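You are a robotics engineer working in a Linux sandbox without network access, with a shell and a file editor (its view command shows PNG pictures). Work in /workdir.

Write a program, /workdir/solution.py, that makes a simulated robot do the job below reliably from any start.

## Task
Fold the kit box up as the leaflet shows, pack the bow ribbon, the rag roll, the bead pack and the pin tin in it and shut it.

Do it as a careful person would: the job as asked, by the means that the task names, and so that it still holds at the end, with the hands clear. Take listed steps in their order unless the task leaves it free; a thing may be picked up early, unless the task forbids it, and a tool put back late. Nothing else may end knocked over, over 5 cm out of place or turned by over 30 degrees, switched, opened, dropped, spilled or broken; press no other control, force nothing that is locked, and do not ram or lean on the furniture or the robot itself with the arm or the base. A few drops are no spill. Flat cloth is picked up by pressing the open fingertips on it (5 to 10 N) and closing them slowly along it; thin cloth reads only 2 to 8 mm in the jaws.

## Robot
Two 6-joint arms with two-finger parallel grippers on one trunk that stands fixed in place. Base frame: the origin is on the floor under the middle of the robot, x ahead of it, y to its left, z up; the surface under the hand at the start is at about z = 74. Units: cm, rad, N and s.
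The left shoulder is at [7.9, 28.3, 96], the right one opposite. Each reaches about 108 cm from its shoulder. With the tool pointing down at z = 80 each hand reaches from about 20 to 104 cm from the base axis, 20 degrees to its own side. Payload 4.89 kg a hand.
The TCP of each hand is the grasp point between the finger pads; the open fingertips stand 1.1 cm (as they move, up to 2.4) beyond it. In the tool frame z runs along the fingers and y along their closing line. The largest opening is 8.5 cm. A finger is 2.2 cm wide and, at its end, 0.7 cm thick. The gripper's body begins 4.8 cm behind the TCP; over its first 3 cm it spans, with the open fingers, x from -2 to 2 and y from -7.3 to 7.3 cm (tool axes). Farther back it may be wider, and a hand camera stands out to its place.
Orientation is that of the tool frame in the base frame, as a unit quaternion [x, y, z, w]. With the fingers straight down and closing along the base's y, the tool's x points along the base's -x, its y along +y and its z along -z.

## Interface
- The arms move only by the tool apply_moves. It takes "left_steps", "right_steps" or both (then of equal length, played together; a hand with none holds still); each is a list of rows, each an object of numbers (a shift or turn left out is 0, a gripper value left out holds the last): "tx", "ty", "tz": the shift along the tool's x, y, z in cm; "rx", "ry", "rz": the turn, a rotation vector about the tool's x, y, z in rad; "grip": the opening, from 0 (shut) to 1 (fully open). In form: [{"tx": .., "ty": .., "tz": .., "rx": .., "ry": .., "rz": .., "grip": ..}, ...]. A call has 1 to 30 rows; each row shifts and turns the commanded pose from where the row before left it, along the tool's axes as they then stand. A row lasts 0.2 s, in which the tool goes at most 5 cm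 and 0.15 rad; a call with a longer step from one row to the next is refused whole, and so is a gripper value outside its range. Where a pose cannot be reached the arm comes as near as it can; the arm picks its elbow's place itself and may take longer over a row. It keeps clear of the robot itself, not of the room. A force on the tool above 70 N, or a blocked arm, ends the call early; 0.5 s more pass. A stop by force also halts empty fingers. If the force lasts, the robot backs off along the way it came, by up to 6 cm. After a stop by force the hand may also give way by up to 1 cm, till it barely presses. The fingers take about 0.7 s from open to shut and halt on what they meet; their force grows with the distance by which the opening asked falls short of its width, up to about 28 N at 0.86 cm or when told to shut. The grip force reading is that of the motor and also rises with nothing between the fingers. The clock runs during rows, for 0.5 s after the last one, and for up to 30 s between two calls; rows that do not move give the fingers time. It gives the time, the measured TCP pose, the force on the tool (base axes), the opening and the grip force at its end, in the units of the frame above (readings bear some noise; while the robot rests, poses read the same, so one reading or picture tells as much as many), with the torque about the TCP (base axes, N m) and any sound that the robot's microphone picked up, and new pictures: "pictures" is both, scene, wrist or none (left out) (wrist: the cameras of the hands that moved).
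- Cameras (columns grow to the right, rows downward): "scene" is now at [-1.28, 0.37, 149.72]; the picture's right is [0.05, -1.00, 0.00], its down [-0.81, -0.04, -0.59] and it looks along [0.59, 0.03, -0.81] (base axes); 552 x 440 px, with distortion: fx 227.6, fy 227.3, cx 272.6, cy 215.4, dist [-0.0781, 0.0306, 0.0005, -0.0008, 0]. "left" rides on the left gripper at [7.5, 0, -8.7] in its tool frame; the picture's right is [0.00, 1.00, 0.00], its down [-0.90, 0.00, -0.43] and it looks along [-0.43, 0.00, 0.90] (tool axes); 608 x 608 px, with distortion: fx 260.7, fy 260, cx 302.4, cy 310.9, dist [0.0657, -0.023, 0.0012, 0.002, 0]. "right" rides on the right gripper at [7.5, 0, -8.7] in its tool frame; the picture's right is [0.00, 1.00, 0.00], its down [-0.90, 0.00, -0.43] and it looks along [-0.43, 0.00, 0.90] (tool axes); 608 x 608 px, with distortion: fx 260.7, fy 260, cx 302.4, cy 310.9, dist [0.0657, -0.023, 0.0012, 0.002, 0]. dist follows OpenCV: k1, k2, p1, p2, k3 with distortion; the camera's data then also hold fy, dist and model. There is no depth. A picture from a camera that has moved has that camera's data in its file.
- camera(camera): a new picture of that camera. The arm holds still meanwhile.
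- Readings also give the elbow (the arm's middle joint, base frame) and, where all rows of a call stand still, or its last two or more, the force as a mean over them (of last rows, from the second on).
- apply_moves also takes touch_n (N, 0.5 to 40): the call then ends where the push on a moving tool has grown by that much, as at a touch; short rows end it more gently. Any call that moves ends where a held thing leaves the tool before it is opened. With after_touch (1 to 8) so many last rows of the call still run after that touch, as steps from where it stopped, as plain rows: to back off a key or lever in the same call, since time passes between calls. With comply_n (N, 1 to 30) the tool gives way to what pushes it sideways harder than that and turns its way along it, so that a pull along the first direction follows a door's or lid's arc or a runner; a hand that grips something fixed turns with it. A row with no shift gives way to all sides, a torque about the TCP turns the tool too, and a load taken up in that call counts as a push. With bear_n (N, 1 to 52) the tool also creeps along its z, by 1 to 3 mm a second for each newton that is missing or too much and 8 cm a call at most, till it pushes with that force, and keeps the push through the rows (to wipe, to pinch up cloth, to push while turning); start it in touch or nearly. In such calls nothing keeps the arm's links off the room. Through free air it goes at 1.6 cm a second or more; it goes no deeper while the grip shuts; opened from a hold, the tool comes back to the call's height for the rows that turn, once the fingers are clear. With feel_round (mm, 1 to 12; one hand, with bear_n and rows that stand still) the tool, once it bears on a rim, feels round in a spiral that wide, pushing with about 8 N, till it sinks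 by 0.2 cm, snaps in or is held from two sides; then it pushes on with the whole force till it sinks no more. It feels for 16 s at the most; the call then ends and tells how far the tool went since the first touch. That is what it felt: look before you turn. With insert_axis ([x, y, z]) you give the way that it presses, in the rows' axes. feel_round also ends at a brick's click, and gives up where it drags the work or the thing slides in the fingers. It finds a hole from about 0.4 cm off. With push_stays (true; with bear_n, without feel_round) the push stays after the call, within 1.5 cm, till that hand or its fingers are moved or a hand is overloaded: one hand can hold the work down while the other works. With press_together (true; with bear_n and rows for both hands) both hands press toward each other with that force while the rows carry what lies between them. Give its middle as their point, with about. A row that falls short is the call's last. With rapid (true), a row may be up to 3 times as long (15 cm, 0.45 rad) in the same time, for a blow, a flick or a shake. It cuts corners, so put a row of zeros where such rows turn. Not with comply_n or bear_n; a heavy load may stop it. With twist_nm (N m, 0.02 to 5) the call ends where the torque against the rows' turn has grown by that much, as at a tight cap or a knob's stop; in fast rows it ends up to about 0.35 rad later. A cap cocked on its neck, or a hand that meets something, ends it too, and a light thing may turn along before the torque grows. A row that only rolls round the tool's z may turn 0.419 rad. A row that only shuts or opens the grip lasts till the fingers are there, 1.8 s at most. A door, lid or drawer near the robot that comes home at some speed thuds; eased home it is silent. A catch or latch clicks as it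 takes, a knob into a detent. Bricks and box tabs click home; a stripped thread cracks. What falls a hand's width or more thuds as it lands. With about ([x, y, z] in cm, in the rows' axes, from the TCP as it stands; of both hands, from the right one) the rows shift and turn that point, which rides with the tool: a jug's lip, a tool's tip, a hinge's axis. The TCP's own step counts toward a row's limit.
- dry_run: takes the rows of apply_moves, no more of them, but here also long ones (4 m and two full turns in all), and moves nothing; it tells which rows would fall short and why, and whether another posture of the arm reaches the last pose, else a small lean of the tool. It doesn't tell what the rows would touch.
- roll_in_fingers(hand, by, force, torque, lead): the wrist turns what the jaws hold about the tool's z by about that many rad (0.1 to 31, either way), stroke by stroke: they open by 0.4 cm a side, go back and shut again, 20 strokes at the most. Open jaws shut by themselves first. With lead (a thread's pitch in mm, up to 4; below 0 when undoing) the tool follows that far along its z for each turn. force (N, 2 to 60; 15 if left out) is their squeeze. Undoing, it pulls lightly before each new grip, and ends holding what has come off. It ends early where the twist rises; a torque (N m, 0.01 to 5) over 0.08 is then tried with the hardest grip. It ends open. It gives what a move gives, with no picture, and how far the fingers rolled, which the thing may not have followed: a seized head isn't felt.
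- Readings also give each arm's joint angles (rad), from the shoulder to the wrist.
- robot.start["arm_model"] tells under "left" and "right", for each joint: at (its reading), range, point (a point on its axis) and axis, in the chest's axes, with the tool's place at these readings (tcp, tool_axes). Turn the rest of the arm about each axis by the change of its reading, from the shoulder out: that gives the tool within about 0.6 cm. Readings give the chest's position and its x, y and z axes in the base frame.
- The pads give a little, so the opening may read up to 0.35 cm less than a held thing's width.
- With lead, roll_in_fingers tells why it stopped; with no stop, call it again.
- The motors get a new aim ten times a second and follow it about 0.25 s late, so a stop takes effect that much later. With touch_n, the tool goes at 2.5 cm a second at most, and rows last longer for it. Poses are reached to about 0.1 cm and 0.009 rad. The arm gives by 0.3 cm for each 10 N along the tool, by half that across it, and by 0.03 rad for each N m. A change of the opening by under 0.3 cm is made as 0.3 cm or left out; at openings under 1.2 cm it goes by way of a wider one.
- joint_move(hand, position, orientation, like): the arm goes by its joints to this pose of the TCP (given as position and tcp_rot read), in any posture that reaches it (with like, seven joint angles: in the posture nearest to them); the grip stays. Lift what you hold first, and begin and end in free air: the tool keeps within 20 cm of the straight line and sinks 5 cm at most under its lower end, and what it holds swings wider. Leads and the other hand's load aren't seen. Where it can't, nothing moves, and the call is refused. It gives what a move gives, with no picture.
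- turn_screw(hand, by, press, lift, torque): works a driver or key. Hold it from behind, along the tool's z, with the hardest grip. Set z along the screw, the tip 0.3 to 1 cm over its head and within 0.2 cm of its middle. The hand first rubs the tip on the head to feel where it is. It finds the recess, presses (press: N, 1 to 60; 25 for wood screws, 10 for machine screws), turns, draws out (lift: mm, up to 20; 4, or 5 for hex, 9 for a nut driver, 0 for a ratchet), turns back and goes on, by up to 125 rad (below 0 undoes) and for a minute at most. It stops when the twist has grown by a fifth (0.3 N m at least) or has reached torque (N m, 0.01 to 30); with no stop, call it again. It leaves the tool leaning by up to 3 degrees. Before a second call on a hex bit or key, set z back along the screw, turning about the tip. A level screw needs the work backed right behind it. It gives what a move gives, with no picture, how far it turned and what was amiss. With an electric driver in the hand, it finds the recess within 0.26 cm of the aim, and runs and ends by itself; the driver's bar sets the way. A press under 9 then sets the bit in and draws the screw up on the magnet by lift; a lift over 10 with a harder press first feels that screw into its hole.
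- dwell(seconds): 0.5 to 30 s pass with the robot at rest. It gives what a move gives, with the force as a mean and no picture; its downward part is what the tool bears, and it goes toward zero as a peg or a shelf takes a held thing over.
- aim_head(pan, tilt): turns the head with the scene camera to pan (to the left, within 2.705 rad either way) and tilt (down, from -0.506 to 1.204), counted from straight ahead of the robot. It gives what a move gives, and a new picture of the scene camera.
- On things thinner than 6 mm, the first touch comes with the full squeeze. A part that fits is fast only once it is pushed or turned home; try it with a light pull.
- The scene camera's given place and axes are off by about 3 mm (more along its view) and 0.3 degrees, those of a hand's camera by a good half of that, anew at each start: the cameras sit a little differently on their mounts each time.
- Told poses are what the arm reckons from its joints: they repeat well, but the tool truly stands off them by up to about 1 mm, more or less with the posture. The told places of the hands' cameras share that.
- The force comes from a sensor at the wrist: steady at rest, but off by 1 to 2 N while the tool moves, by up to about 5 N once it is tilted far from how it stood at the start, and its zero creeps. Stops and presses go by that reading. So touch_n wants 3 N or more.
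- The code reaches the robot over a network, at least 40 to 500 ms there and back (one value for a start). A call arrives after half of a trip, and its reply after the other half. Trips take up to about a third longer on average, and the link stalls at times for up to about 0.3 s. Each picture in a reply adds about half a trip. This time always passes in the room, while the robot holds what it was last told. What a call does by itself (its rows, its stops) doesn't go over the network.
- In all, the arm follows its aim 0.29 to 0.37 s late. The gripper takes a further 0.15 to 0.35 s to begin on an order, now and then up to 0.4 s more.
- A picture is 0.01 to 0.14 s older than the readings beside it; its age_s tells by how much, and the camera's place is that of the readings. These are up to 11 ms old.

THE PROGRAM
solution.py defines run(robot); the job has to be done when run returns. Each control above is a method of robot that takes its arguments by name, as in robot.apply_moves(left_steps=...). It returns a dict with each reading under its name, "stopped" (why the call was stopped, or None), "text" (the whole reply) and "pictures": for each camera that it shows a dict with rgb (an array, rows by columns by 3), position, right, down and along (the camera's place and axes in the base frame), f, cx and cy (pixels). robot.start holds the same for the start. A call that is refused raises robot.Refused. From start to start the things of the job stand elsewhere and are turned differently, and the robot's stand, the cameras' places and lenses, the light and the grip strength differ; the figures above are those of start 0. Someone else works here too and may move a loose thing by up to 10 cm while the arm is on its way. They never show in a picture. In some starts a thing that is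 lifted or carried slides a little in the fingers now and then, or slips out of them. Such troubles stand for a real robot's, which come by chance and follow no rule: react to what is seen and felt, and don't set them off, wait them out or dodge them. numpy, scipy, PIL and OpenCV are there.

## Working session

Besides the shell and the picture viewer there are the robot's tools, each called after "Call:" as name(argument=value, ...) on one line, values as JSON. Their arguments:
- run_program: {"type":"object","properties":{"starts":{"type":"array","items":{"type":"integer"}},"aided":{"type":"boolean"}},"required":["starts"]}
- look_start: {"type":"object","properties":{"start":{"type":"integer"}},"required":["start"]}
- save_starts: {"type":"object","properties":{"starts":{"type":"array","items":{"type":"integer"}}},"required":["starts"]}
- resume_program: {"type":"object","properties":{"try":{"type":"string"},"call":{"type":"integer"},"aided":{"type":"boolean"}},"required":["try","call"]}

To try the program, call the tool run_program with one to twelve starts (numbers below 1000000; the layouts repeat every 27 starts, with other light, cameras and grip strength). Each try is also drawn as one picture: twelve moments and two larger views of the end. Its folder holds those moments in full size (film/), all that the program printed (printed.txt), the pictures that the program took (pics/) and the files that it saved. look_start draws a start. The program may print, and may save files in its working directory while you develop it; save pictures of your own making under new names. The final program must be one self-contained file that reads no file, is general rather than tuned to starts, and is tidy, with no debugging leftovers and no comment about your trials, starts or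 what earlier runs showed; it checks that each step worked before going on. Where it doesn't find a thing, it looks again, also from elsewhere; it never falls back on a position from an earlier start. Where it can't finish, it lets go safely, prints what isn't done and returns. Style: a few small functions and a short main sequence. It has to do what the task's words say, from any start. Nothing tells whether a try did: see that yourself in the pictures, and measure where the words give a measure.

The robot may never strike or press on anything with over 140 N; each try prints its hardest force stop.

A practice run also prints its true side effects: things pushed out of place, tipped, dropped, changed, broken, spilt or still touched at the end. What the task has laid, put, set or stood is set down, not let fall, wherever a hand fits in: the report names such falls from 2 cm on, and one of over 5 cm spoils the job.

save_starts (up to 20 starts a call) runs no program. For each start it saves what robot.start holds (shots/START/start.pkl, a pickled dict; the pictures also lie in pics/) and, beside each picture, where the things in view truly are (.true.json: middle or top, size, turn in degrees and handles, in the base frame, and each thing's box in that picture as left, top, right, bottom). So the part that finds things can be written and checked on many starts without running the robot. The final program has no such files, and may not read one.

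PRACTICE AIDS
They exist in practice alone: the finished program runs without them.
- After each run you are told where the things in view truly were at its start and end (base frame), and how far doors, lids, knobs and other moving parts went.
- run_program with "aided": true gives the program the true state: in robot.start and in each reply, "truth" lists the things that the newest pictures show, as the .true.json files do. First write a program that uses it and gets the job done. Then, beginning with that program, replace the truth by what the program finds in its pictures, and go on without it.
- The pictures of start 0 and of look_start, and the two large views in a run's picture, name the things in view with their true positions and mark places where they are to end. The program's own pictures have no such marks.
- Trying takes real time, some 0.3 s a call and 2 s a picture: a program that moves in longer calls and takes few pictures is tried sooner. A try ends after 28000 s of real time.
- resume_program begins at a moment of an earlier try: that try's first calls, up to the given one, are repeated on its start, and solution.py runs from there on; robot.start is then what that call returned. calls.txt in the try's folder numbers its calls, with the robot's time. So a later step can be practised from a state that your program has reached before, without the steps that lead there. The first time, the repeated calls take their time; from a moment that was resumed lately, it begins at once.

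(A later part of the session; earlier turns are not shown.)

```bash
cd /workdir && wc -l src/*.py && cat src/a_geom.py src/b_see.py
```

```text
  278 src/a_geom.py
  116 src/b_see.py
  205 src/c_rig.py
  113 src/d_look.py
   53 src/dev.py
  361 src/e_fold.py
   55 src/f_pack.py
   33 src/g_main.py
   71 src/z_dev.py
 1285 total
"""Fold the kit box, pack the four goods and shut the lid.

Card springs back, so each panel is bent past its place.  After every move the box is measured
again, by fitting a hinged model of it to the edges in the hands' pictures.  Units: cm, degrees, N.
"""
import itertools
import re
from collections import namedtuple

import cv2
import numpy as np
from scipy import ndimage
from scipy.spatial import ConvexHull, cKDTree
from scipy.spatial.distance import cdist
from scipy.spatial.transform import Rotation

X, Y, Z = np.eye(3)
TABLE = 74.0
NOTHING = np.zeros((1, 3)) - 99
SIDE = {'left': 1, 'right': -1}
OTHER = {'left': 'right', 'right': 'left'}


class Failed(Exception):
    """A step cannot be done."""


# ---------------------------------------------------------------- geometry
# A place is (origin, yaw).  A pose is (point between the fingertips, tool axes, opening).

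def sin(a):
    return np.sin(np.radians(a))


def cos(a):
    return np.cos(np.radians(a))


def norm(v):
    return np.linalg.norm(v, axis=-1)


def unit(v):
    return v / np.maximum(norm(v), 1e-9)[..., None]


def rot(axis, angle):
    x, y, z = axis
    k = np.array([[0, -z, y], [z, 0, -x], [-y, x, 0]])
    return np.eye(3) + sin(angle) * k + (1 - cos(angle)) * k @ k


def heading(angle):
    return cos(angle) * X + sin(angle) * Y


def placed(points, place):
    return points @ rot(Z, place[1]).T + place[0]


def unplaced(points, place):
    return (points - place[0]) @ rot(Z, place[1])


def inverse(place):
    return unplaced(np.zeros(3), place), -place[1]


def carried(poses, R, t):
    return [(R @ tip + t, R @ axes, gap) for tip, axes, gap in poses]


def posed(poses, place):
    return carried(poses, rot(Z, place[1]), place[0])


def upright(x):
    """Tool axes with the fingers down and the camera toward x."""
    return np.column_stack([x, (x[1], -x[0], 0), -Z])


def tip_length(gap):
    """How far the fingertips stand beyond the TCP."""
    return 0.96 * np.sqrt(5.715 ** 2 - (gap / 2 - 0.49) ** 2) - 3.042


def shifted(pose, by):
    return pose[0] + by, pose[1], pose[2]


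def raised(pose, by):
    return shifted(pose, by * Z)


def backed(pose, by):
    return shifted(pose, -by * pose[1][:, 2])


def gaping(pose, gap):
    return pose[0], pose[1], gap


def turned(pose, point, axis, angle):
    R = rot(axis, angle)
    return point + R @ (pose[0] - point), R @ pose[1], pose[2]


def stack(poses):
    return tuple(np.array(part, float) for part in zip(*poses))


def between(keys, n):
    """n even steps from each key to the next, without the first key."""
    keys = np.array(keys, float)
    return [state for a, b in zip(keys, keys[1:]) for state in np.linspace(a, b, n + 1)[1:]]


def rectangle(x0, x1, y0, y1, z=0.0):
    return np.array([[x0, y0, z], [x1, y0, z], [x1, y1, z], [x0, y1, z]], float)


def trace(outline, step):
    """Points along a closed outline, with its direction at each."""
    points, ways = [], []
    for a, b in zip(outline, np.roll(outline, -1, 0)):
        n = max(1, round(norm(b - a) / step))
        points += [a + (b - a) * (i + 0.5) / n for i in range(n)]
        ways += [unit(b - a)] * n
    return np.array(points), np.array(ways)


def sheet(outline, step=0.8):
    """Points all over a convex outline."""
    middle, rim = outline.mean(0), np.r_[outline, trace(outline, step)[0]]
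    return np.concatenate([middle + k * (rim - middle) for k in (1, 0.75, 0.5, 0.25)])


def depth_inside(outline, points):
    """How far points lie within a convex outline, seen from above."""
    sides = ConvexHull(outline[:, :2]).equations
    return -(points[..., :2] @ sides[:, :2].T + sides[:, 2]).max(-1)


# ---------------------------------------------------------------- the arms

# Spheres of the hand: x, y, z in the tool's axes, radius, and how y follows the opening.
FINGER = [(0, 0.3, 1.3, 0.8, 0.5), (0, 0.5, -0.3, 1.0, 0.5), (0, 1.3, -2.6, 1.5, 0.47),
          (0, 3.2, -4.6, 1.6, 0.33), (0, 5.0, -6.5, 1.6, 0.14), (0, 2.2, -9.0, 2.5, 0.25)]
HAND = np.array([(x, s * y, z, r, s * k) for x, y, z, r, k in FINGER for s in (1, -1)]
                + [(0, 0, -6.8, 2.4, 0), (8.5, 0, -10.2, 2.2, 0), (5.3, 0, -11.7, 1.4, 0), (-3.8, 0, -10.4, 2.4, 0)]
                + [(0, 0, z, 4.1, 0) for z in (-13, -16.5, -20, -24, -28)])
RADII = np.r_[HAND[:, 3], 4.3, 5.0, 4.3, 4.3, 4.3, 5.0, [4.6] * 8, [6.2] * 9]
TIPS, WRIST, UPPER_ARM = slice(0, 4), slice(0, 23), slice(38, None)
STAND = np.array([(16, y, z) for y in range(-58, 59, 2) for z in (72, 76, 80)]
                 + [(-8, 0, z) + r * heading(a) for a in range(0, 360, 30)
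                    for z, r in [(z, 5) for z in range(84, 140, 4)] + [(142, 10), (148, 10)]], float)


def shoulder(hand):
    return np.array([6.0, 42.0 * SIDE[hand], 96.0])


def wrist_axes(hand, tip, z, gap):
    """Wrist centre, normal of the arm's plane and axis of the fifth joint."""
    w = tip - (24.2 + tip_length(gap))[:, None] * z
    v = w - shoulder(hand)
    a = np.arctan2(v[:, 1], v[:, 0]) + np.arcsin(np.clip(13.4 * SIDE[hand] / norm(v[:, :2]), -1, 1))
    n = np.column_stack([-np.sin(a), np.cos(a), 0 * a])
    return w, n, unit(np.cross(z, n))


def wrist_roll(hand, tip, R, gap):
    e = wrist_axes(hand, tip, R[:, :, 2], gap)[2]
    return np.arctan2((e * R[:, :, 1]).sum(1), -(e * R[:, :, 0]).sum(1))


def arm_spheres(hand, poses):
    """Sphere centres from the fingertips to the shoulder, and the room left in the joints."""
    tip, R, gap = stack(poses)
    z, home = R[:, :, 2], shoulder(hand)
    local = np.repeat(HAND[None, :, :3], len(tip), 0)
    local[:, :, 1] += gap[:, None] * HAND[:, 4]
    local[:, :, 2] -= np.where(HAND[:, 2] > -5, 2.4, tip_length(gap)[:, None])
    w, n, e = wrist_axes(hand, tip, z, gap)
    inward = -SIDE[hand] * n
    wrist = w - 10 * e - 12.7 * inward
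    v = wrist - 0.7 * inward - home
    far = norm(v)
    along = np.clip((far ** 2 + 42.5 ** 2 - 39.2 ** 2) / (2 * far), -42.5, 42.5)
    elbow = home + unit(v) * along[:, None] + np.cross(unit(v), n) * np.sqrt(42.5 ** 2 - along ** 2)[:, None]
    links = [w - 6.5 * e, w - 13 * e] + [wrist + k * inward for k in (10, 5.5, 1, -3)]
    links += [wrist + (elbow - wrist) * t for t in np.linspace(0.12, 0.88, 8)]
    links += [elbow, elbow + 7 * inward] + [elbow + (home - elbow) * t + 13.8 * inward for t in np.linspace(0, 1, 6)]
    centres = np.concatenate([tip[:, None] + local @ R.transpose(0, 2, 1), np.stack(links + [home + 0 * w], 1)], 1)
    own = norm(centres[:, WRIST, None] - centres[:, None, UPPER_ARM]) - RADII[WRIST, None] - RADII[UPPER_ARM]
    return centres, np.min([81.0 - far, far - 17, norm((w - home)[:, :2]) - 20, own.min((1, 2)) - 1,
                            20 * (2.98 - np.abs(wrist_roll(hand, tip, R, gap))), 20 * (0.9 - np.abs((z * n).sum(1)))], 0)


def apart(a, b):
    """For each pose of one arm, its least distance from all poses of the other."""
    gaps = cdist(a.reshape(-1, 3), b.reshape(-1, 3)) - np.tile(RADII, len(a))[:, None] - np.tile(RADII, len(b))
    return gaps.reshape(len(a), -1).min(1)


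def blend(hand, a, b):
    """Poses after a up to b, swinging round the shoulder and rolling the wrist the way that its joint allows."""
    tip, R, gap = stack([a, b])
    roll, v = wrist_roll(hand, tip, R, gap), tip - shoulder(hand)
    swing = np.degrees(np.arctan2(v[:, 1], v[:, 0]))
    ends = [np.r_[s, f, p @ rot(Z, s), axes[:, 2] @ rot(Z, s)] for s, f, p, axes in zip(swing, roll, v, R)]
    turn = abs(roll[1] - roll[0]) + np.radians(abs(swing[1] - swing[0])) + norm(R[1, :, 2] - R[0, :, 2])
    states = np.array(between(ends, 1 + int(max(norm(tip[1] - tip[0]) / 3, turn / 0.12))))
    tips, z = (np.array([rot(Z, s[0]) @ s[k:k + 3] for s in states]) for k in (2, 5))
    tips, z, gaps = tips + shoulder(hand), unit(z), np.full(len(z), gap[1])
    back = -wrist_axes(hand, tips, z, gaps)[2]
    x = np.cos(states[:, 1:2]) * back + np.sin(states[:, 1:2]) * np.cross(z, back)
    return list(zip(tips, np.stack([x, np.cross(z, x), z], 2), gaps))[:-1] + [b]


# ---------------------------------------------------------------- the box
# Box frame: z up from the table, y toward the lid, the origin under the middle of the base.

Panel = namedtuple('Panel', 'parent crease way outline')


def box_panels():
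    """Each panel of the flat blank, with a point on its crease and the way that leads from it."""
    def strip(half, y0, y1):
        return [(-half, y0), (-half, y1), (half, y1), (half, y0)]
    panels = {'base': (None, (0, 0), Y, strip(10.15, -9.16, 9.16)),
              'front': ('base', (0, -9.16), -Y, strip(10, -9.16, -14.46)),
              'top': ('front', (0, -14.46), -Y, strip(10, -14.46, -15.14)),
              'inner': ('top', (0, -15.14), -Y, strip(9.85, -15.14, -20.35)),
              'back': ('base', (0, 9.16), Y, strip(10, 9.16, 14.45)),
              'lid': ('back', (0, 14.45), Y, strip(9.7, 14.45, 31.75)),
              'flap': ('lid', (0, 31.75), Y, [(-9.3, 31.75), (-8.2, 36.25), (8.2, 36.25), (9.3, 31.75)])}
    wing = [(9.7, 14.9), (11.2, 15.7), (12.5, 17), (13.5, 18.6), (14.2, 20.5), (14.2, 29.4), (9.7, 31.1)]
    ear = [(10.4, 8.82), (10.4, 14.7), (14.4, 14.7), (15.4, 12.7), (15.4, 8.82)]
    side = [(10.15, -8.82), (15.5, -8.82), (15.5, 8.82), (10.15, 8.82)]
    for name, s in (('left', -1), ('right', 1)):
        panels[name + ' side'] = ('base', (10.15 * s, 0), s * X, np.multiply(side, (s, 1)))
        panels[name + ' wing'] = ('lid', (9.7 * s, 24.5), s * X, np.multiply(wing, (s, 1)))
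        for end, t in (('front', -1), ('back', 1)):
            panels[f'{name} {end} ear'] = (name + ' side', (12.9 * s, 8.82 * t), t * Y, np.multiply(ear, (s, t)))
    return {name: Panel(parent, np.r_[crease, 0.15], way, np.c_[outline, np.full(len(outline), 0.15)])
            for name, (parent, crease, way, outline) in panels.items()}


PANELS = box_panels()
SHEETS = {name: sheet(panel.outline) for name, panel in PANELS.items()}
SIDES, WINGS = ('left side', 'right side'), ('left wing', 'right wing')
EARS = ('left front ear', 'right front ear', 'left back ear', 'right back ear')
ROLL, LID = ('front', 'top', 'inner'), ('back', 'lid', 'flap') + WINGS


def family(name):
    """A panel and all that hang on it."""
    return [name] + [n for child, panel in PANELS.items() if panel.parent == name for n in family(child)]


def folded(name, angles):
    """Turn and shift that take a panel from the flat blank to its place in the box frame."""
    parent, crease, way, _ = PANELS[name]
    if parent is None:
        return np.eye(3), np.zeros(3)
    R, t = folded(parent, angles)
    turn = rot((way[1], -way[0], 0), angles[name])
    return R @ turn, R @ (crease - turn @ crease) + t


def on_panel(name, angles, points):
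    R, t = folded(name, angles)
    return points @ R.T + t


def card_points(angles, names=PANELS):
    return np.concatenate([on_panel(name, angles, SHEETS[name]) for name in names])


# ---------------------------------------------------------------- pictures

GRID = np.stack(np.meshgrid(np.arange(0., 140), np.arange(-130., 80), TABLE, indexing='ij'), -1)[:, :, 0]


class View:
    """A picture with its camera and the arms' spheres, which hide parts of it."""

    def __init__(self, name, picture, arms):
        self.name, self.lens, self.arms = name, picture, arms
        self.eye = np.array(picture['position'], float)
        self.axes = np.array([picture['right'], picture['down'], picture['along']], float)
        self.colour = cv2.GaussianBlur(np.log(picture['rgb'].astype(np.float32) + 12), (0, 0), 0.8)

    def project(self, points, mount=np.zeros(6)):
        """Pixels of points; mount is how the camera truly sits off its told place (cm, degrees)."""
        d = (points - self.eye) @ self.axes.T - mount[:3]
        d = d + np.cross(d, np.radians(mount[3:]))
        x, y = np.moveaxis(d[..., :2] / np.maximum(d[..., 2:], 0.1), -1, 0)
        k1, k2, p1, p2, k3 = self.lens['dist']
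        r2 = np.minimum(x * x + y * y, 2.8)
        g = 1 + r2 * (k1 + r2 * (k2 + r2 * k3))
        return np.stack([self.lens['f'] * (x * g + 2 * p1 * x * y + p2 * (r2 + 2 * x * x)) + self.lens['cx'],
                         self.lens['fy'] * (y * g + p1 * (r2 + 2 * y * y) + 2 * p2 * x * y) + self.lens['cy']], -1)

    def read(self, pixels):
        """Logarithms of red, green and blue at an array of rows of pixels."""
        return cv2.remap(self.colour, pixels.astype(np.float32), None, cv2.INTER_LINEAR, borderMode=cv2.BORDER_REPLICATE)

    def shows(self, points):
        pixels, rays, spheres = self.project(points), points - self.eye, self.arms - self.eye
        inside = np.all((pixels > 6) & (pixels < np.array(self.colour.shape[1::-1]) - 6), -1)
        along, far2 = unit(rays) @ spheres.T, (spheres ** 2).sum(1)
        size = np.tile(RADII, 2) * 1.15 + 0.3
        hit = (along > size) & (along < np.linalg.norm(rays, axis=-1)[..., None]) & (far2 - along ** 2 < size ** 2)
        return inside & (rays @ self.axes[2] > 1) & ~hit.any(-1)


def surfaces(views):
    """Maps of the table's plane: where it looks like the table, like paper and like card or wood."""
    votes, counts = 0, 0
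    for view in views:
        colour = view.read(view.project(GRID))
        seen = view.shows(GRID) & (colour.max(2) > 4.1) & (np.linalg.norm(GRID - view.eye, axis=2) < 3 * (view.eye[2] - TABLE))
        if seen.sum() > 500:
            warmth = colour[..., 0] - colour[..., 2]
            warmth -= np.percentile(warmth[seen], 8)
            votes += seen * np.array([warmth < 0.13, (warmth > 0.15) & (warmth < 0.38), warmth > 0.4])
            counts += seen
    return votes / np.maximum(counts, 1)


def rectangle(x0, x1, y0, y1, z=0.0):
    return np.array([[x0, y0, z], [x1, y0, z], [x1, y1, z], [x0, y1, z]], float)


def filled(outlines, place, shape=GRID.shape[:2], corner=GRID[0, 0]):
    """Map of the cells that outlines cover at a place (origin, yaw)."""
    mask = np.zeros(shape, np.float32)
    for outline in outlines:
        cv2.fillPoly(mask, [np.int32(16 * (placed(outline, place) - corner)[:, 1::-1])], 1, shift=4)
    return mask


def match(thing, inside, around, outside):
    """Score and place where one map is high within the inside outlines, and another in the outside ones round them."""
    best = (-np.inf,)
    for yaw in range(-180, 180, 3):
        core, halo = (filled(outlines, (0, yaw), (81, 81), -40) for outlines in (inside, outside))
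        halo *= 1 - core
        score = sum(cv2.filter2D(image, -1, mask / mask.sum() / 2, borderType=cv2.BORDER_CONSTANT)
                    for image, mask in ((thing, core), (around, halo)))
        at = np.unravel_index(score.argmax(), score.shape)
        best = max(best, (score[at], (GRID[at], yaw)), key=lambda item: item[0])
    return best


BLANK = [panel[3] for panel in PANELS.values()]
BOARD = rectangle(-5.5, 5.5, -17, 17)


def find_things(views):
    """The least score, the places of the blank, the board and the leaflet's foot, and the table's outline."""
    table, paper, card = surfaces(views).astype(np.float32)
    a, blank = match(card - table, BLANK, table - card, [outline + 3 * heading(way) for outline in BLANK for way in range(0, 360, 45)])
    b, board = match(card + paper - table, [BOARD * 0.95], table - card - paper, [rectangle(-8, 8, -19.5, 19.5)])
    known = ndimage.binary_dilation(filled(BLANK, blank) + filled([BOARD], board), iterations=2)
    parts = ndimage.label(ndimage.binary_opening(table > 0.6, np.ones((3, 3))) | known)[0]
    top = (parts == np.bincount(parts[known]).argmax()) & (table > 0.6)
    outline = GRID[top][ConvexHull(GRID[top][:, :2]).vertices]
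    free = known | (filled([outline], (0, 0)) == 0)
    c, leaflet = match(np.where(free, -1, card + paper - table), [rectangle(-20, 20, 0.5, 5)], table - card - paper, [rectangle(-24, 24, -3, 1.5)])
    return min(a + 0.2, b + 0.1, c), blank, board, leaflet, outline


# Width, length and height of the goods; all but the bead pack are round.
GOODS = {'bow ribbon': (5.4, 5.4, 2.5), 'rag roll': (5.2, 5.2, 2.6), 'bead pack': (4.4, 6.0, 2.4), 'pin tin': (5.0, 5.0, 2.2)}


def good_outline(name):
    width, length, height = GOODS[name]
    if width != length:
        return rectangle(-width / 2, width / 2, -length / 2, length / 2, height)
    return np.array([width / 2 * heading(a) + height * Z for a in range(0, 360, 15)])


def good_points(name, place):
    top = sheet(good_outline(name))
    return placed(np.r_[top, top * [1, 1, 0.4]], place)


def leaflet_points(place):
    return placed(np.array([(x, 9.65 + s * 10.2 * (1 - z / 28), z) for x in np.linspace(-21.5, 21.5, 36)
                            for z in np.linspace(0, 27, 24) for s in (1, -1)]), place)
```

```bash
cd /workdir && cat src/c_rig.py src/d_look.py
```

```text
# ---------------------------------------------------------------- moving and planning

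Option = namedtuple('Option', 'cost poses data', defaults=[None])
Rated = namedtuple('Rated', 'score room spheres option')
Choice = namedtuple('Choice', 'score room hand job other')


class Task:
    """The ways to do a step: options for one hand, and maybe pins for the other, all in the box frame.

    The touched panels are no obstacles, the resting ones need the table under them, and tips holds the
    box's own turn and shift at each pose.
    """

    def __init__(self, angles, jobs, pins=(), touched=(), held=(), resting=(), hands=tuple(SIDE), tips=()):
        self.jobs, self.pins, self.hands, self.tips = jobs, pins, hands, tips
        self.resting = None if resting is None else np.concatenate([PANELS[name].outline for name in ('base', *resting)])
        self.card, self.untouched = (standing(card_points(angles, [n for n in PANELS if n not in skip]), tips)
                                     for skip in (held, touched))


def standing(points, all_of_them=False):
    return cKDTree(np.r_[NOTHING, points if all_of_them else points[points[:, 2] > 0.8]])


def parking(hand, swing):
    way = heading(swing * SIDE[hand])
    return shoulder(hand) + 44 * way + 9 * Z, upright(-way), 8.5


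class Cell:
    """The robot with its commanded poses, and what is known of the box and the things round it."""

    def __init__(self, robot):
        self.robot, self.reply = robot, robot.start
        self.aim = {hand: self.measured(hand) for hand in SIDE}
        self.mounts = {camera: np.zeros(6) for camera in ('scene', *SIDE)}
        self.place, self.board, self.angles = (TABLE * Z, 0.0), None, dict.fromkeys(PANELS, 0.0)
        self.table, self.fixtures, self.things = rectangle(-200, 200, -200, 200), cKDTree(STAND), {}

    def measured(self, hand):
        R = Rotation.from_quat(self.reply[hand + '_tcp_rot']).as_matrix()
        gap = float(np.clip(self.reply[hand + '_finger_gap'], 0, 8.5))
        return self.reply[hand + '_position'] + tip_length(gap) * R[:, 2], R, gap

    def force(self, hand):
        return np.array(self.reply[hand + '_wrist_force'], float)

    def avoid(self, **things):
        """Note the points of things that the arms keep clear of."""
        self.things.update(things)
        self.fixtures = cKDTree(np.concatenate([STAND, *self.things.values()]))

    def view(self, camera):
        self.reply = self.robot.camera(camera=camera)
        return self.shown(camera)

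    def shown(self, camera):
        arms = np.concatenate([arm_spheres(hand, [self.measured(hand)])[0][0] for hand in SIDE])
        return View(camera, self.reply['pictures'][camera], arms)

    def wait(self, seconds):
        self.reply = self.robot.dwell(seconds=seconds)

    def rows(self, hand, poses, step):
        """Rows for apply_moves, each with the number of the pose that it leads to."""
        for k, ((tip0, R0, gap0), (tip1, R1, gap1)) in enumerate(zip([self.aim[hand]] + poses, poses)):
            shift = tip1 - tip_length(gap1) * R1[:, 2] - tip0 + tip_length(gap0) * R0[:, 2]
            turn = Rotation.from_matrix(R0.T @ R1).as_rotvec()
            n = 1 + int(max(norm(shift) / step, norm(turn) / 0.145))
            for i in range(n):
                axes = R0 @ Rotation.from_rotvec(turn * i / n).as_matrix()
                values = np.r_[axes.T @ shift / n, turn / n, gap1 / 8.5]
                yield k, dict(zip(('tx', 'ty', 'tz', 'rx', 'ry', 'rz', 'grip'), map(float, values)))

    def move(self, hand, poses, step=4.5, holding=False, **options):
        """Go through poses of the base frame; tells whether the last one was reached."""
        numbers, rows = zip(*self.rows(hand, poses, step))
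        for i in range(0, len(rows), 30):
            self.reply = self.robot.apply_moves(**{hand + '_steps': list(rows[i:i + 30])}, **options)
            done = not self.reply['stopped'] and 'out of reach' not in self.reply['text']
            if not done:
                break
        if done and 'bear_n' not in options:
            self.aim[hand] = poses[-1]
            return True
        tip, R, gap = self.measured(hand)
        self.aim[hand] = tip + (tip_length(poses[-1][2]) - tip_length(gap)) * R[:, 2], R, poses[-1][2]
        lost = re.search(r'row (\d+).*left the tool', self.reply['text'])
        if lost and not holding:
            return self.move(hand, poses[numbers[min(i + int(lost[1]), len(rows) - 1)]:], step, **options)
        return done

    def work(self, hand, poses, step=4.5, **options):
        """Go through poses of the box frame; tells whether the last one was reached."""
        return self.move(hand, posed(poses, self.place), step, **options)

    def room(self, hand, poses, place, card, tips=(), load=0.0):
        """Spheres of the arm at poses of the base frame, and at each pose its least margin."""
        spheres, joints = arm_spheres(hand, poses)
        local = unplaced(spheres, place)
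        for k, (R, t) in enumerate(tips):
            local[k::len(tips)] = (local[k::len(tips)] - t) @ R
        sizes = RADII.copy()
        sizes[TIPS] += load - 1
        things = self.fixtures.query(spheres, distance_upper_bound=9)[0] - sizes
        walls = card.query(local, distance_upper_bound=7.5)[0] - sizes
        table = (spheres[..., 2] - sizes - TABLE)[:, TIPS.stop:]
        return spheres, np.min([joints, things.min(1), 3 * walls.min(1), 3 * table.min(1)], 0)

    def route(self, hand, goal, load=0.0):
        """Poses that lead through free air to a pose of the base frame, or None."""
        start, card = self.aim[hand], standing(card_points(self.angles))
        other = arm_spheres(OTHER[hand], [self.aim[OTHER[hand]]])[0]
        dice, best = np.random.default_rng(0), (-0.7, None)
        for attempt in range(250):
            stops = [start, goal]
            if attempt:
                direct, spread = [start] + blend(hand, start, goal), 3 + attempt / 12
                at = np.sort(dice.choice([0, 0, 0.25, 0.5, 0.75, 1, 1], dice.integers(1, 3)))
                lift = spread * dice.uniform(-0.3, 1.3) * Z
                stops[1:1] = [shifted(direct[round(t * (len(direct) - 1))], lift + dice.normal(0, spread / 2, 3) * [1, 1, 0])
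                              for t in at]
            path = [pose for a, b in zip(stops, stops[1:]) for pose in blend(hand, a, b) + [b]]
            spheres, room = self.room(hand, [start] + path, self.place, card, load=load)
            room = np.minimum(room, apart(spheres, other) - 1)
            gone = np.r_[0, np.cumsum(norm(np.diff(spheres, axis=0)).max(1))]
            wanted = np.min([room[0] + gone / 8, room[-1] + (gone[-1] - gone) / 8, 0 * gone + 2], 0)
            best = max(best, ((room - wanted).min(), path), key=lambda item: item[0])
            if best[0] > -0.15:
                break
        blocked = apart(arm_spheres(hand, [goal])[0], other)[0] < 0.5
        return None if blocked else best[1]

    def travel(self, hand, goal):
        """Go through free air to a pose of the base frame; the other arm makes way if it has to."""
        path = self.route(hand, goal)
        for swing in (25, 55, 85, 115):
            if path is None:
                aside = self.route(OTHER[hand], parking(OTHER[hand], swing))
                path = aside and self.move(OTHER[hand], aside) and self.route(hand, goal) or None
        if path is None or not self.move(hand, path + [goal] * 2):
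            raise Failed(f'the {hand} arm finds no free way')

    def ranked(self, hand, options, place, card, tips):
        poses = posed([pose for option in options for pose in option.poses], place)
        spheres, room = self.room(hand, poses, place, card, tips)
        wraps = np.abs(np.diff(wrist_roll(hand, *stack(poses)).reshape(len(options), -1))).max(1, initial=0) > np.pi
        rooms = room.reshape(len(options), -1).min(1) - 9 * wraps
        rated = [Rated(min(room, 2.5) - option.cost, room, s, option)
                 for option, s, room in zip(options, np.split(spheres, len(options)), rooms) if room > -1]
        return sorted(rated, key=lambda item: -item.score)

    def idle(self, hand, place, n):
        """Options for a hand with nothing to do: stay, or swing aside."""
        poses = [self.aim[hand]] + [parking(hand, swing) for swing in (25, 55, 85, 115)]
        return [Option(0.05 * k, posed([pose], inverse(place)) * n) for k, pose in enumerate(poses)]

    def choose(self, task, place):
        """The hand, its job and the other hand's part with the most room all round."""
        best = Choice(-9, -9, None, None, None)
        support = 9 if task.resting is None else depth_inside(self.table, placed(task.resting, place)).min() + 1
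        for hand in task.hands if support > -1 else ():
            jobs = self.ranked(hand, task.jobs, place, task.untouched, task.tips)
            others = jobs and self.ranked(OTHER[hand], task.pins or self.idle(OTHER[hand], place, len(task.tips) or 1),
                                          place, task.card, task.tips)
            for job, other in itertools.product(jobs[:30], others[:200]):
                room, cost = min(job.room, other.room, support, 2.5), job.option.cost + other.option.cost
                if room - cost > best.score:
                    room = min(room, apart(job.spheres, other.spheres).min() - (1 if task.pins else 3))
                    best = max(best, Choice(room - cost, room, hand, job.option, other.option), key=lambda item: item.score)
        return best

    def bring(self, choice):
        """Take both hands to the first poses of their parts."""
        if choice.room < -0.3:
            raise Failed('there is no room for the hands')
        for hand, option in [(OTHER[choice.hand], choice.other), (choice.hand, choice.job)] * 2:
            goal = posed(option.poses[:1], self.place)[0]
            if norm(goal[0] - self.aim[hand][0]) + np.abs(goal[1] - self.aim[hand][1]).max() + abs(goal[2] - self.aim[hand][2]) > 0.01:
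                self.travel(hand, goal)

    def better_place(self, tasks):
        """The nearest place with ample room for the tasks to which the box can be slid, or None."""
        card, (origin, yaw) = card_points(self.angles)[::3], self.place

        def free(step):
            places = [(origin + t * step * [1, 1, 0], yaw + t * step[2]) for t in np.linspace(1, 0, 8)]
            gaps = [self.fixtures.query(placed(card, place), distance_upper_bound=3)[0].min() for place in places]
            return (gaps[0] > 1.5 and min(gaps) > min(gaps[-1], 1.5) - 0.3
                    and depth_inside(self.table, placed(PANELS['base'].outline, places[0])).min() > 1)
        steps = np.array(list(itertools.product(range(-24, 25, 2), range(-24, 25, 2), range(-48, 49, 6))), float)
        costs = norm(steps * [1, 1, 0.3]) / 15
        best = min(self.choose(task, self.place).room for task in tasks) + 0.3, None
        for cost, step in sorted(zip(costs, steps), key=lambda item: item[0]):
            if 1.5 - cost < best[0]:
                break
            if free(step):
                place, score = (origin + step * [1, 1, 0], yaw + step[2]), 1.5 - cost
                for task in tasks:
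                    score = min(score, self.choose(task, place).room - cost) if score > best[0] else score
                best = max(best, (score, place), key=lambda item: item[0])
        return best[1]


# ---------------------------------------------------------------- looking

def sight(target, way, slant, roll, far):
    """A pose from which the hand's camera sees a point clear of the fingers."""
    R = rot(Z, way) @ rot(Y, slant) @ upright(heading(roll)) @ rot(Y, 8.5)
    eye = target + far * (sin(slant) * heading(way) + cos(slant) * Z)
    return eye - R @ [7.5, 0, -8.7 - tip_length(8.5)], R, 8.5


def view_from(cell, hand, target, way, far=30, slants=(30, 15)):
    """A picture of a point of the box frame, taken as nearly from that way as an arm allows."""
    now, jobs = cell.aim[hand][1][:, 0] @ rot(Z, cell.place[1]), []
    for turn, slant, roll in itertools.product((0, 30, -30, 60, -60, 90, -90, 180), slants, range(0, 360, 45)):
        pose = sight(np.array(target, float), way + turn, slant, roll, far)
        jobs.append(Option(abs(turn) / 60 + abs(slant - slants[0]) / 20 + norm(pose[1][:, 0] - now) / 3, [pose]))
    for hands in ((hand,), tuple(SIDE)):
        choice = cell.choose(Task(cell.angles, jobs, hands=hands, resting=None), cell.place)
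        if choice.room > 1:
            break
    cell.bring(choice)
    return cell.view(choice.hand)


def look(cell, hand, **expected):
    """Measure the box from two sides; the named panels may have turned to anywhere round the expected angle."""
    cell.angles.update(expected)
    name = next(iter(expected), 'base')
    target = on_panel(name, cell.angles, PANELS[name].outline.mean(0))
    way = np.degrees(np.arctan2(PANELS[name].way[1], PANELS[name].way[0]))
    views = []
    for attempt in range(3):
        for turn in (0, 180):
            views.append(view_from(cell, hand, target if attempt == 0 else 5 * Y, way + turn + 60 * attempt, 30 + 4 * attempt))
        if measure(cell, views, expected):
            return
    raise Failed('the box is not to be seen as it should be')


def note_things(cell, views):
    """Find the blank, the board, the leaflet and the table; tells whether all were clearly seen."""
    score, cell.place, cell.board, leaflet, cell.table = find_things(views)
    cell.avoid(board=placed(sheet(BOARD + 0.9 * Z), cell.board), leaflet=leaflet_points(leaflet),
               goods=placed(sheet(rectangle(-3, 3, -15.5, 15.5, 3.4)), cell.board))
    return score > 0.7


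def survey(cell):
    """Find everything on the table, then measure the blank and how the hands' cameras sit."""
    views, (pan, _) = [cell.shown(camera) for camera in cell.mounts], cell.reply['head pan, tilt']
    for hand in SIDE:
        cell.move(hand, [raised(cell.aim[hand], max(0, TABLE + 31 - cell.aim[hand][0][2]))])
    for swing, turn in ((55, 0), (25, -0.4), (0, 0.4)):
        for hand in SIDE:
            cell.travel(hand, parking(hand, swing))
        cell.reply = cell.robot.aim_head(pan=pan + turn, tilt=0.85)
        views += [cell.view(camera) for camera in (cell.mounts if turn else ['scene'])]
        if note_things(cell, views):
            break
    else:
        raise Failed('the blank, the goods board or the leaflet is not to be seen')
    near = [view_from(cell, hand, (0, y, 0), way, 34, (20, 35, 50)) for hand in SIDE for y, way in ((-4, 0), (-10, 270), (14, 180))]
    note_things(cell, views + near)
    if not measure(cell, near, {}, calibrate=True):
        look(cell, 'right')


def approach(cell, task, *later):
    """Bring the hands to a task, after sliding the box to where it and the later ones have room."""
    for _ in range(5):
        make_room(cell, task, *later)
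        choice = cell.choose(task, cell.place)
        cell.bring(choice)
        if unmoved(cell, choice.hand):
            return choice
        look(cell, choice.hand)
    raise Failed('the box does not stay in its place')


def make_room(cell, *tasks):
    for _ in range(4):
        if min(cell.choose(task, cell.place).room for task in tasks) > 0.3:
            return
        goal = cell.better_place(tasks)
        if goal is None:
            return
        slide(cell, goal)


def slide(cell, goal):
    """Slide the box to a place, with open fingertips on its base, or by its front wall once that is locked."""
    way = [(t * unplaced(goal[0], cell.place), t * (goal[1] - cell.place[1])) for t in np.linspace(0, 1, 12)]
    locked = cell.angles['inner'] > 80
    grips = ([(np.array([x, -8.82, 2.5]), upright(s * X), 0.0) for x in (0, 5, -5) for s in (1, -1)] if locked else
             [(0.3 * Z + 2.5 * heading(a), upright(heading(b)), 8.0) for a in range(0, 360, 90) for b in range(0, 360, 30)])
    jobs = []
    for grip in grips:
        path, gap = [posed([grip], place)[0] for place in way], max(grip[2], 3)
        jobs.append(Option(0, [raised(gaping(grip, gap), 7), grip, path[-1], raised(gaping(path[-1], gap), 7)], path))
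    tips = [(rot(Z, yaw), origin) for origin, yaw in (way[0], way[0], way[-1], way[-1])]
    choice = cell.choose(Task(cell.angles, jobs, touched=('base', *ROLL), resting=None, tips=tips), cell.place)
    cell.bring(choice)
    hand, (_, (above, grip, end, clear), path) = choice.hand, choice.job
    if unmoved(cell, hand):
        if locked:
            cell.work(hand, [gaping(grip, 3)] + [grip] * 5 + path + [gaping(end, 3)] * 4, step=1.2)
        else:
            cell.work(hand, [raised(grip, 1.5), grip], step=2)
            cell.work(hand, [grip] * 5 + path, step=1.2, bear_n=18)
        cell.work(hand, [clear], step=2)
        cell.place = goal
    look(cell, hand)
```

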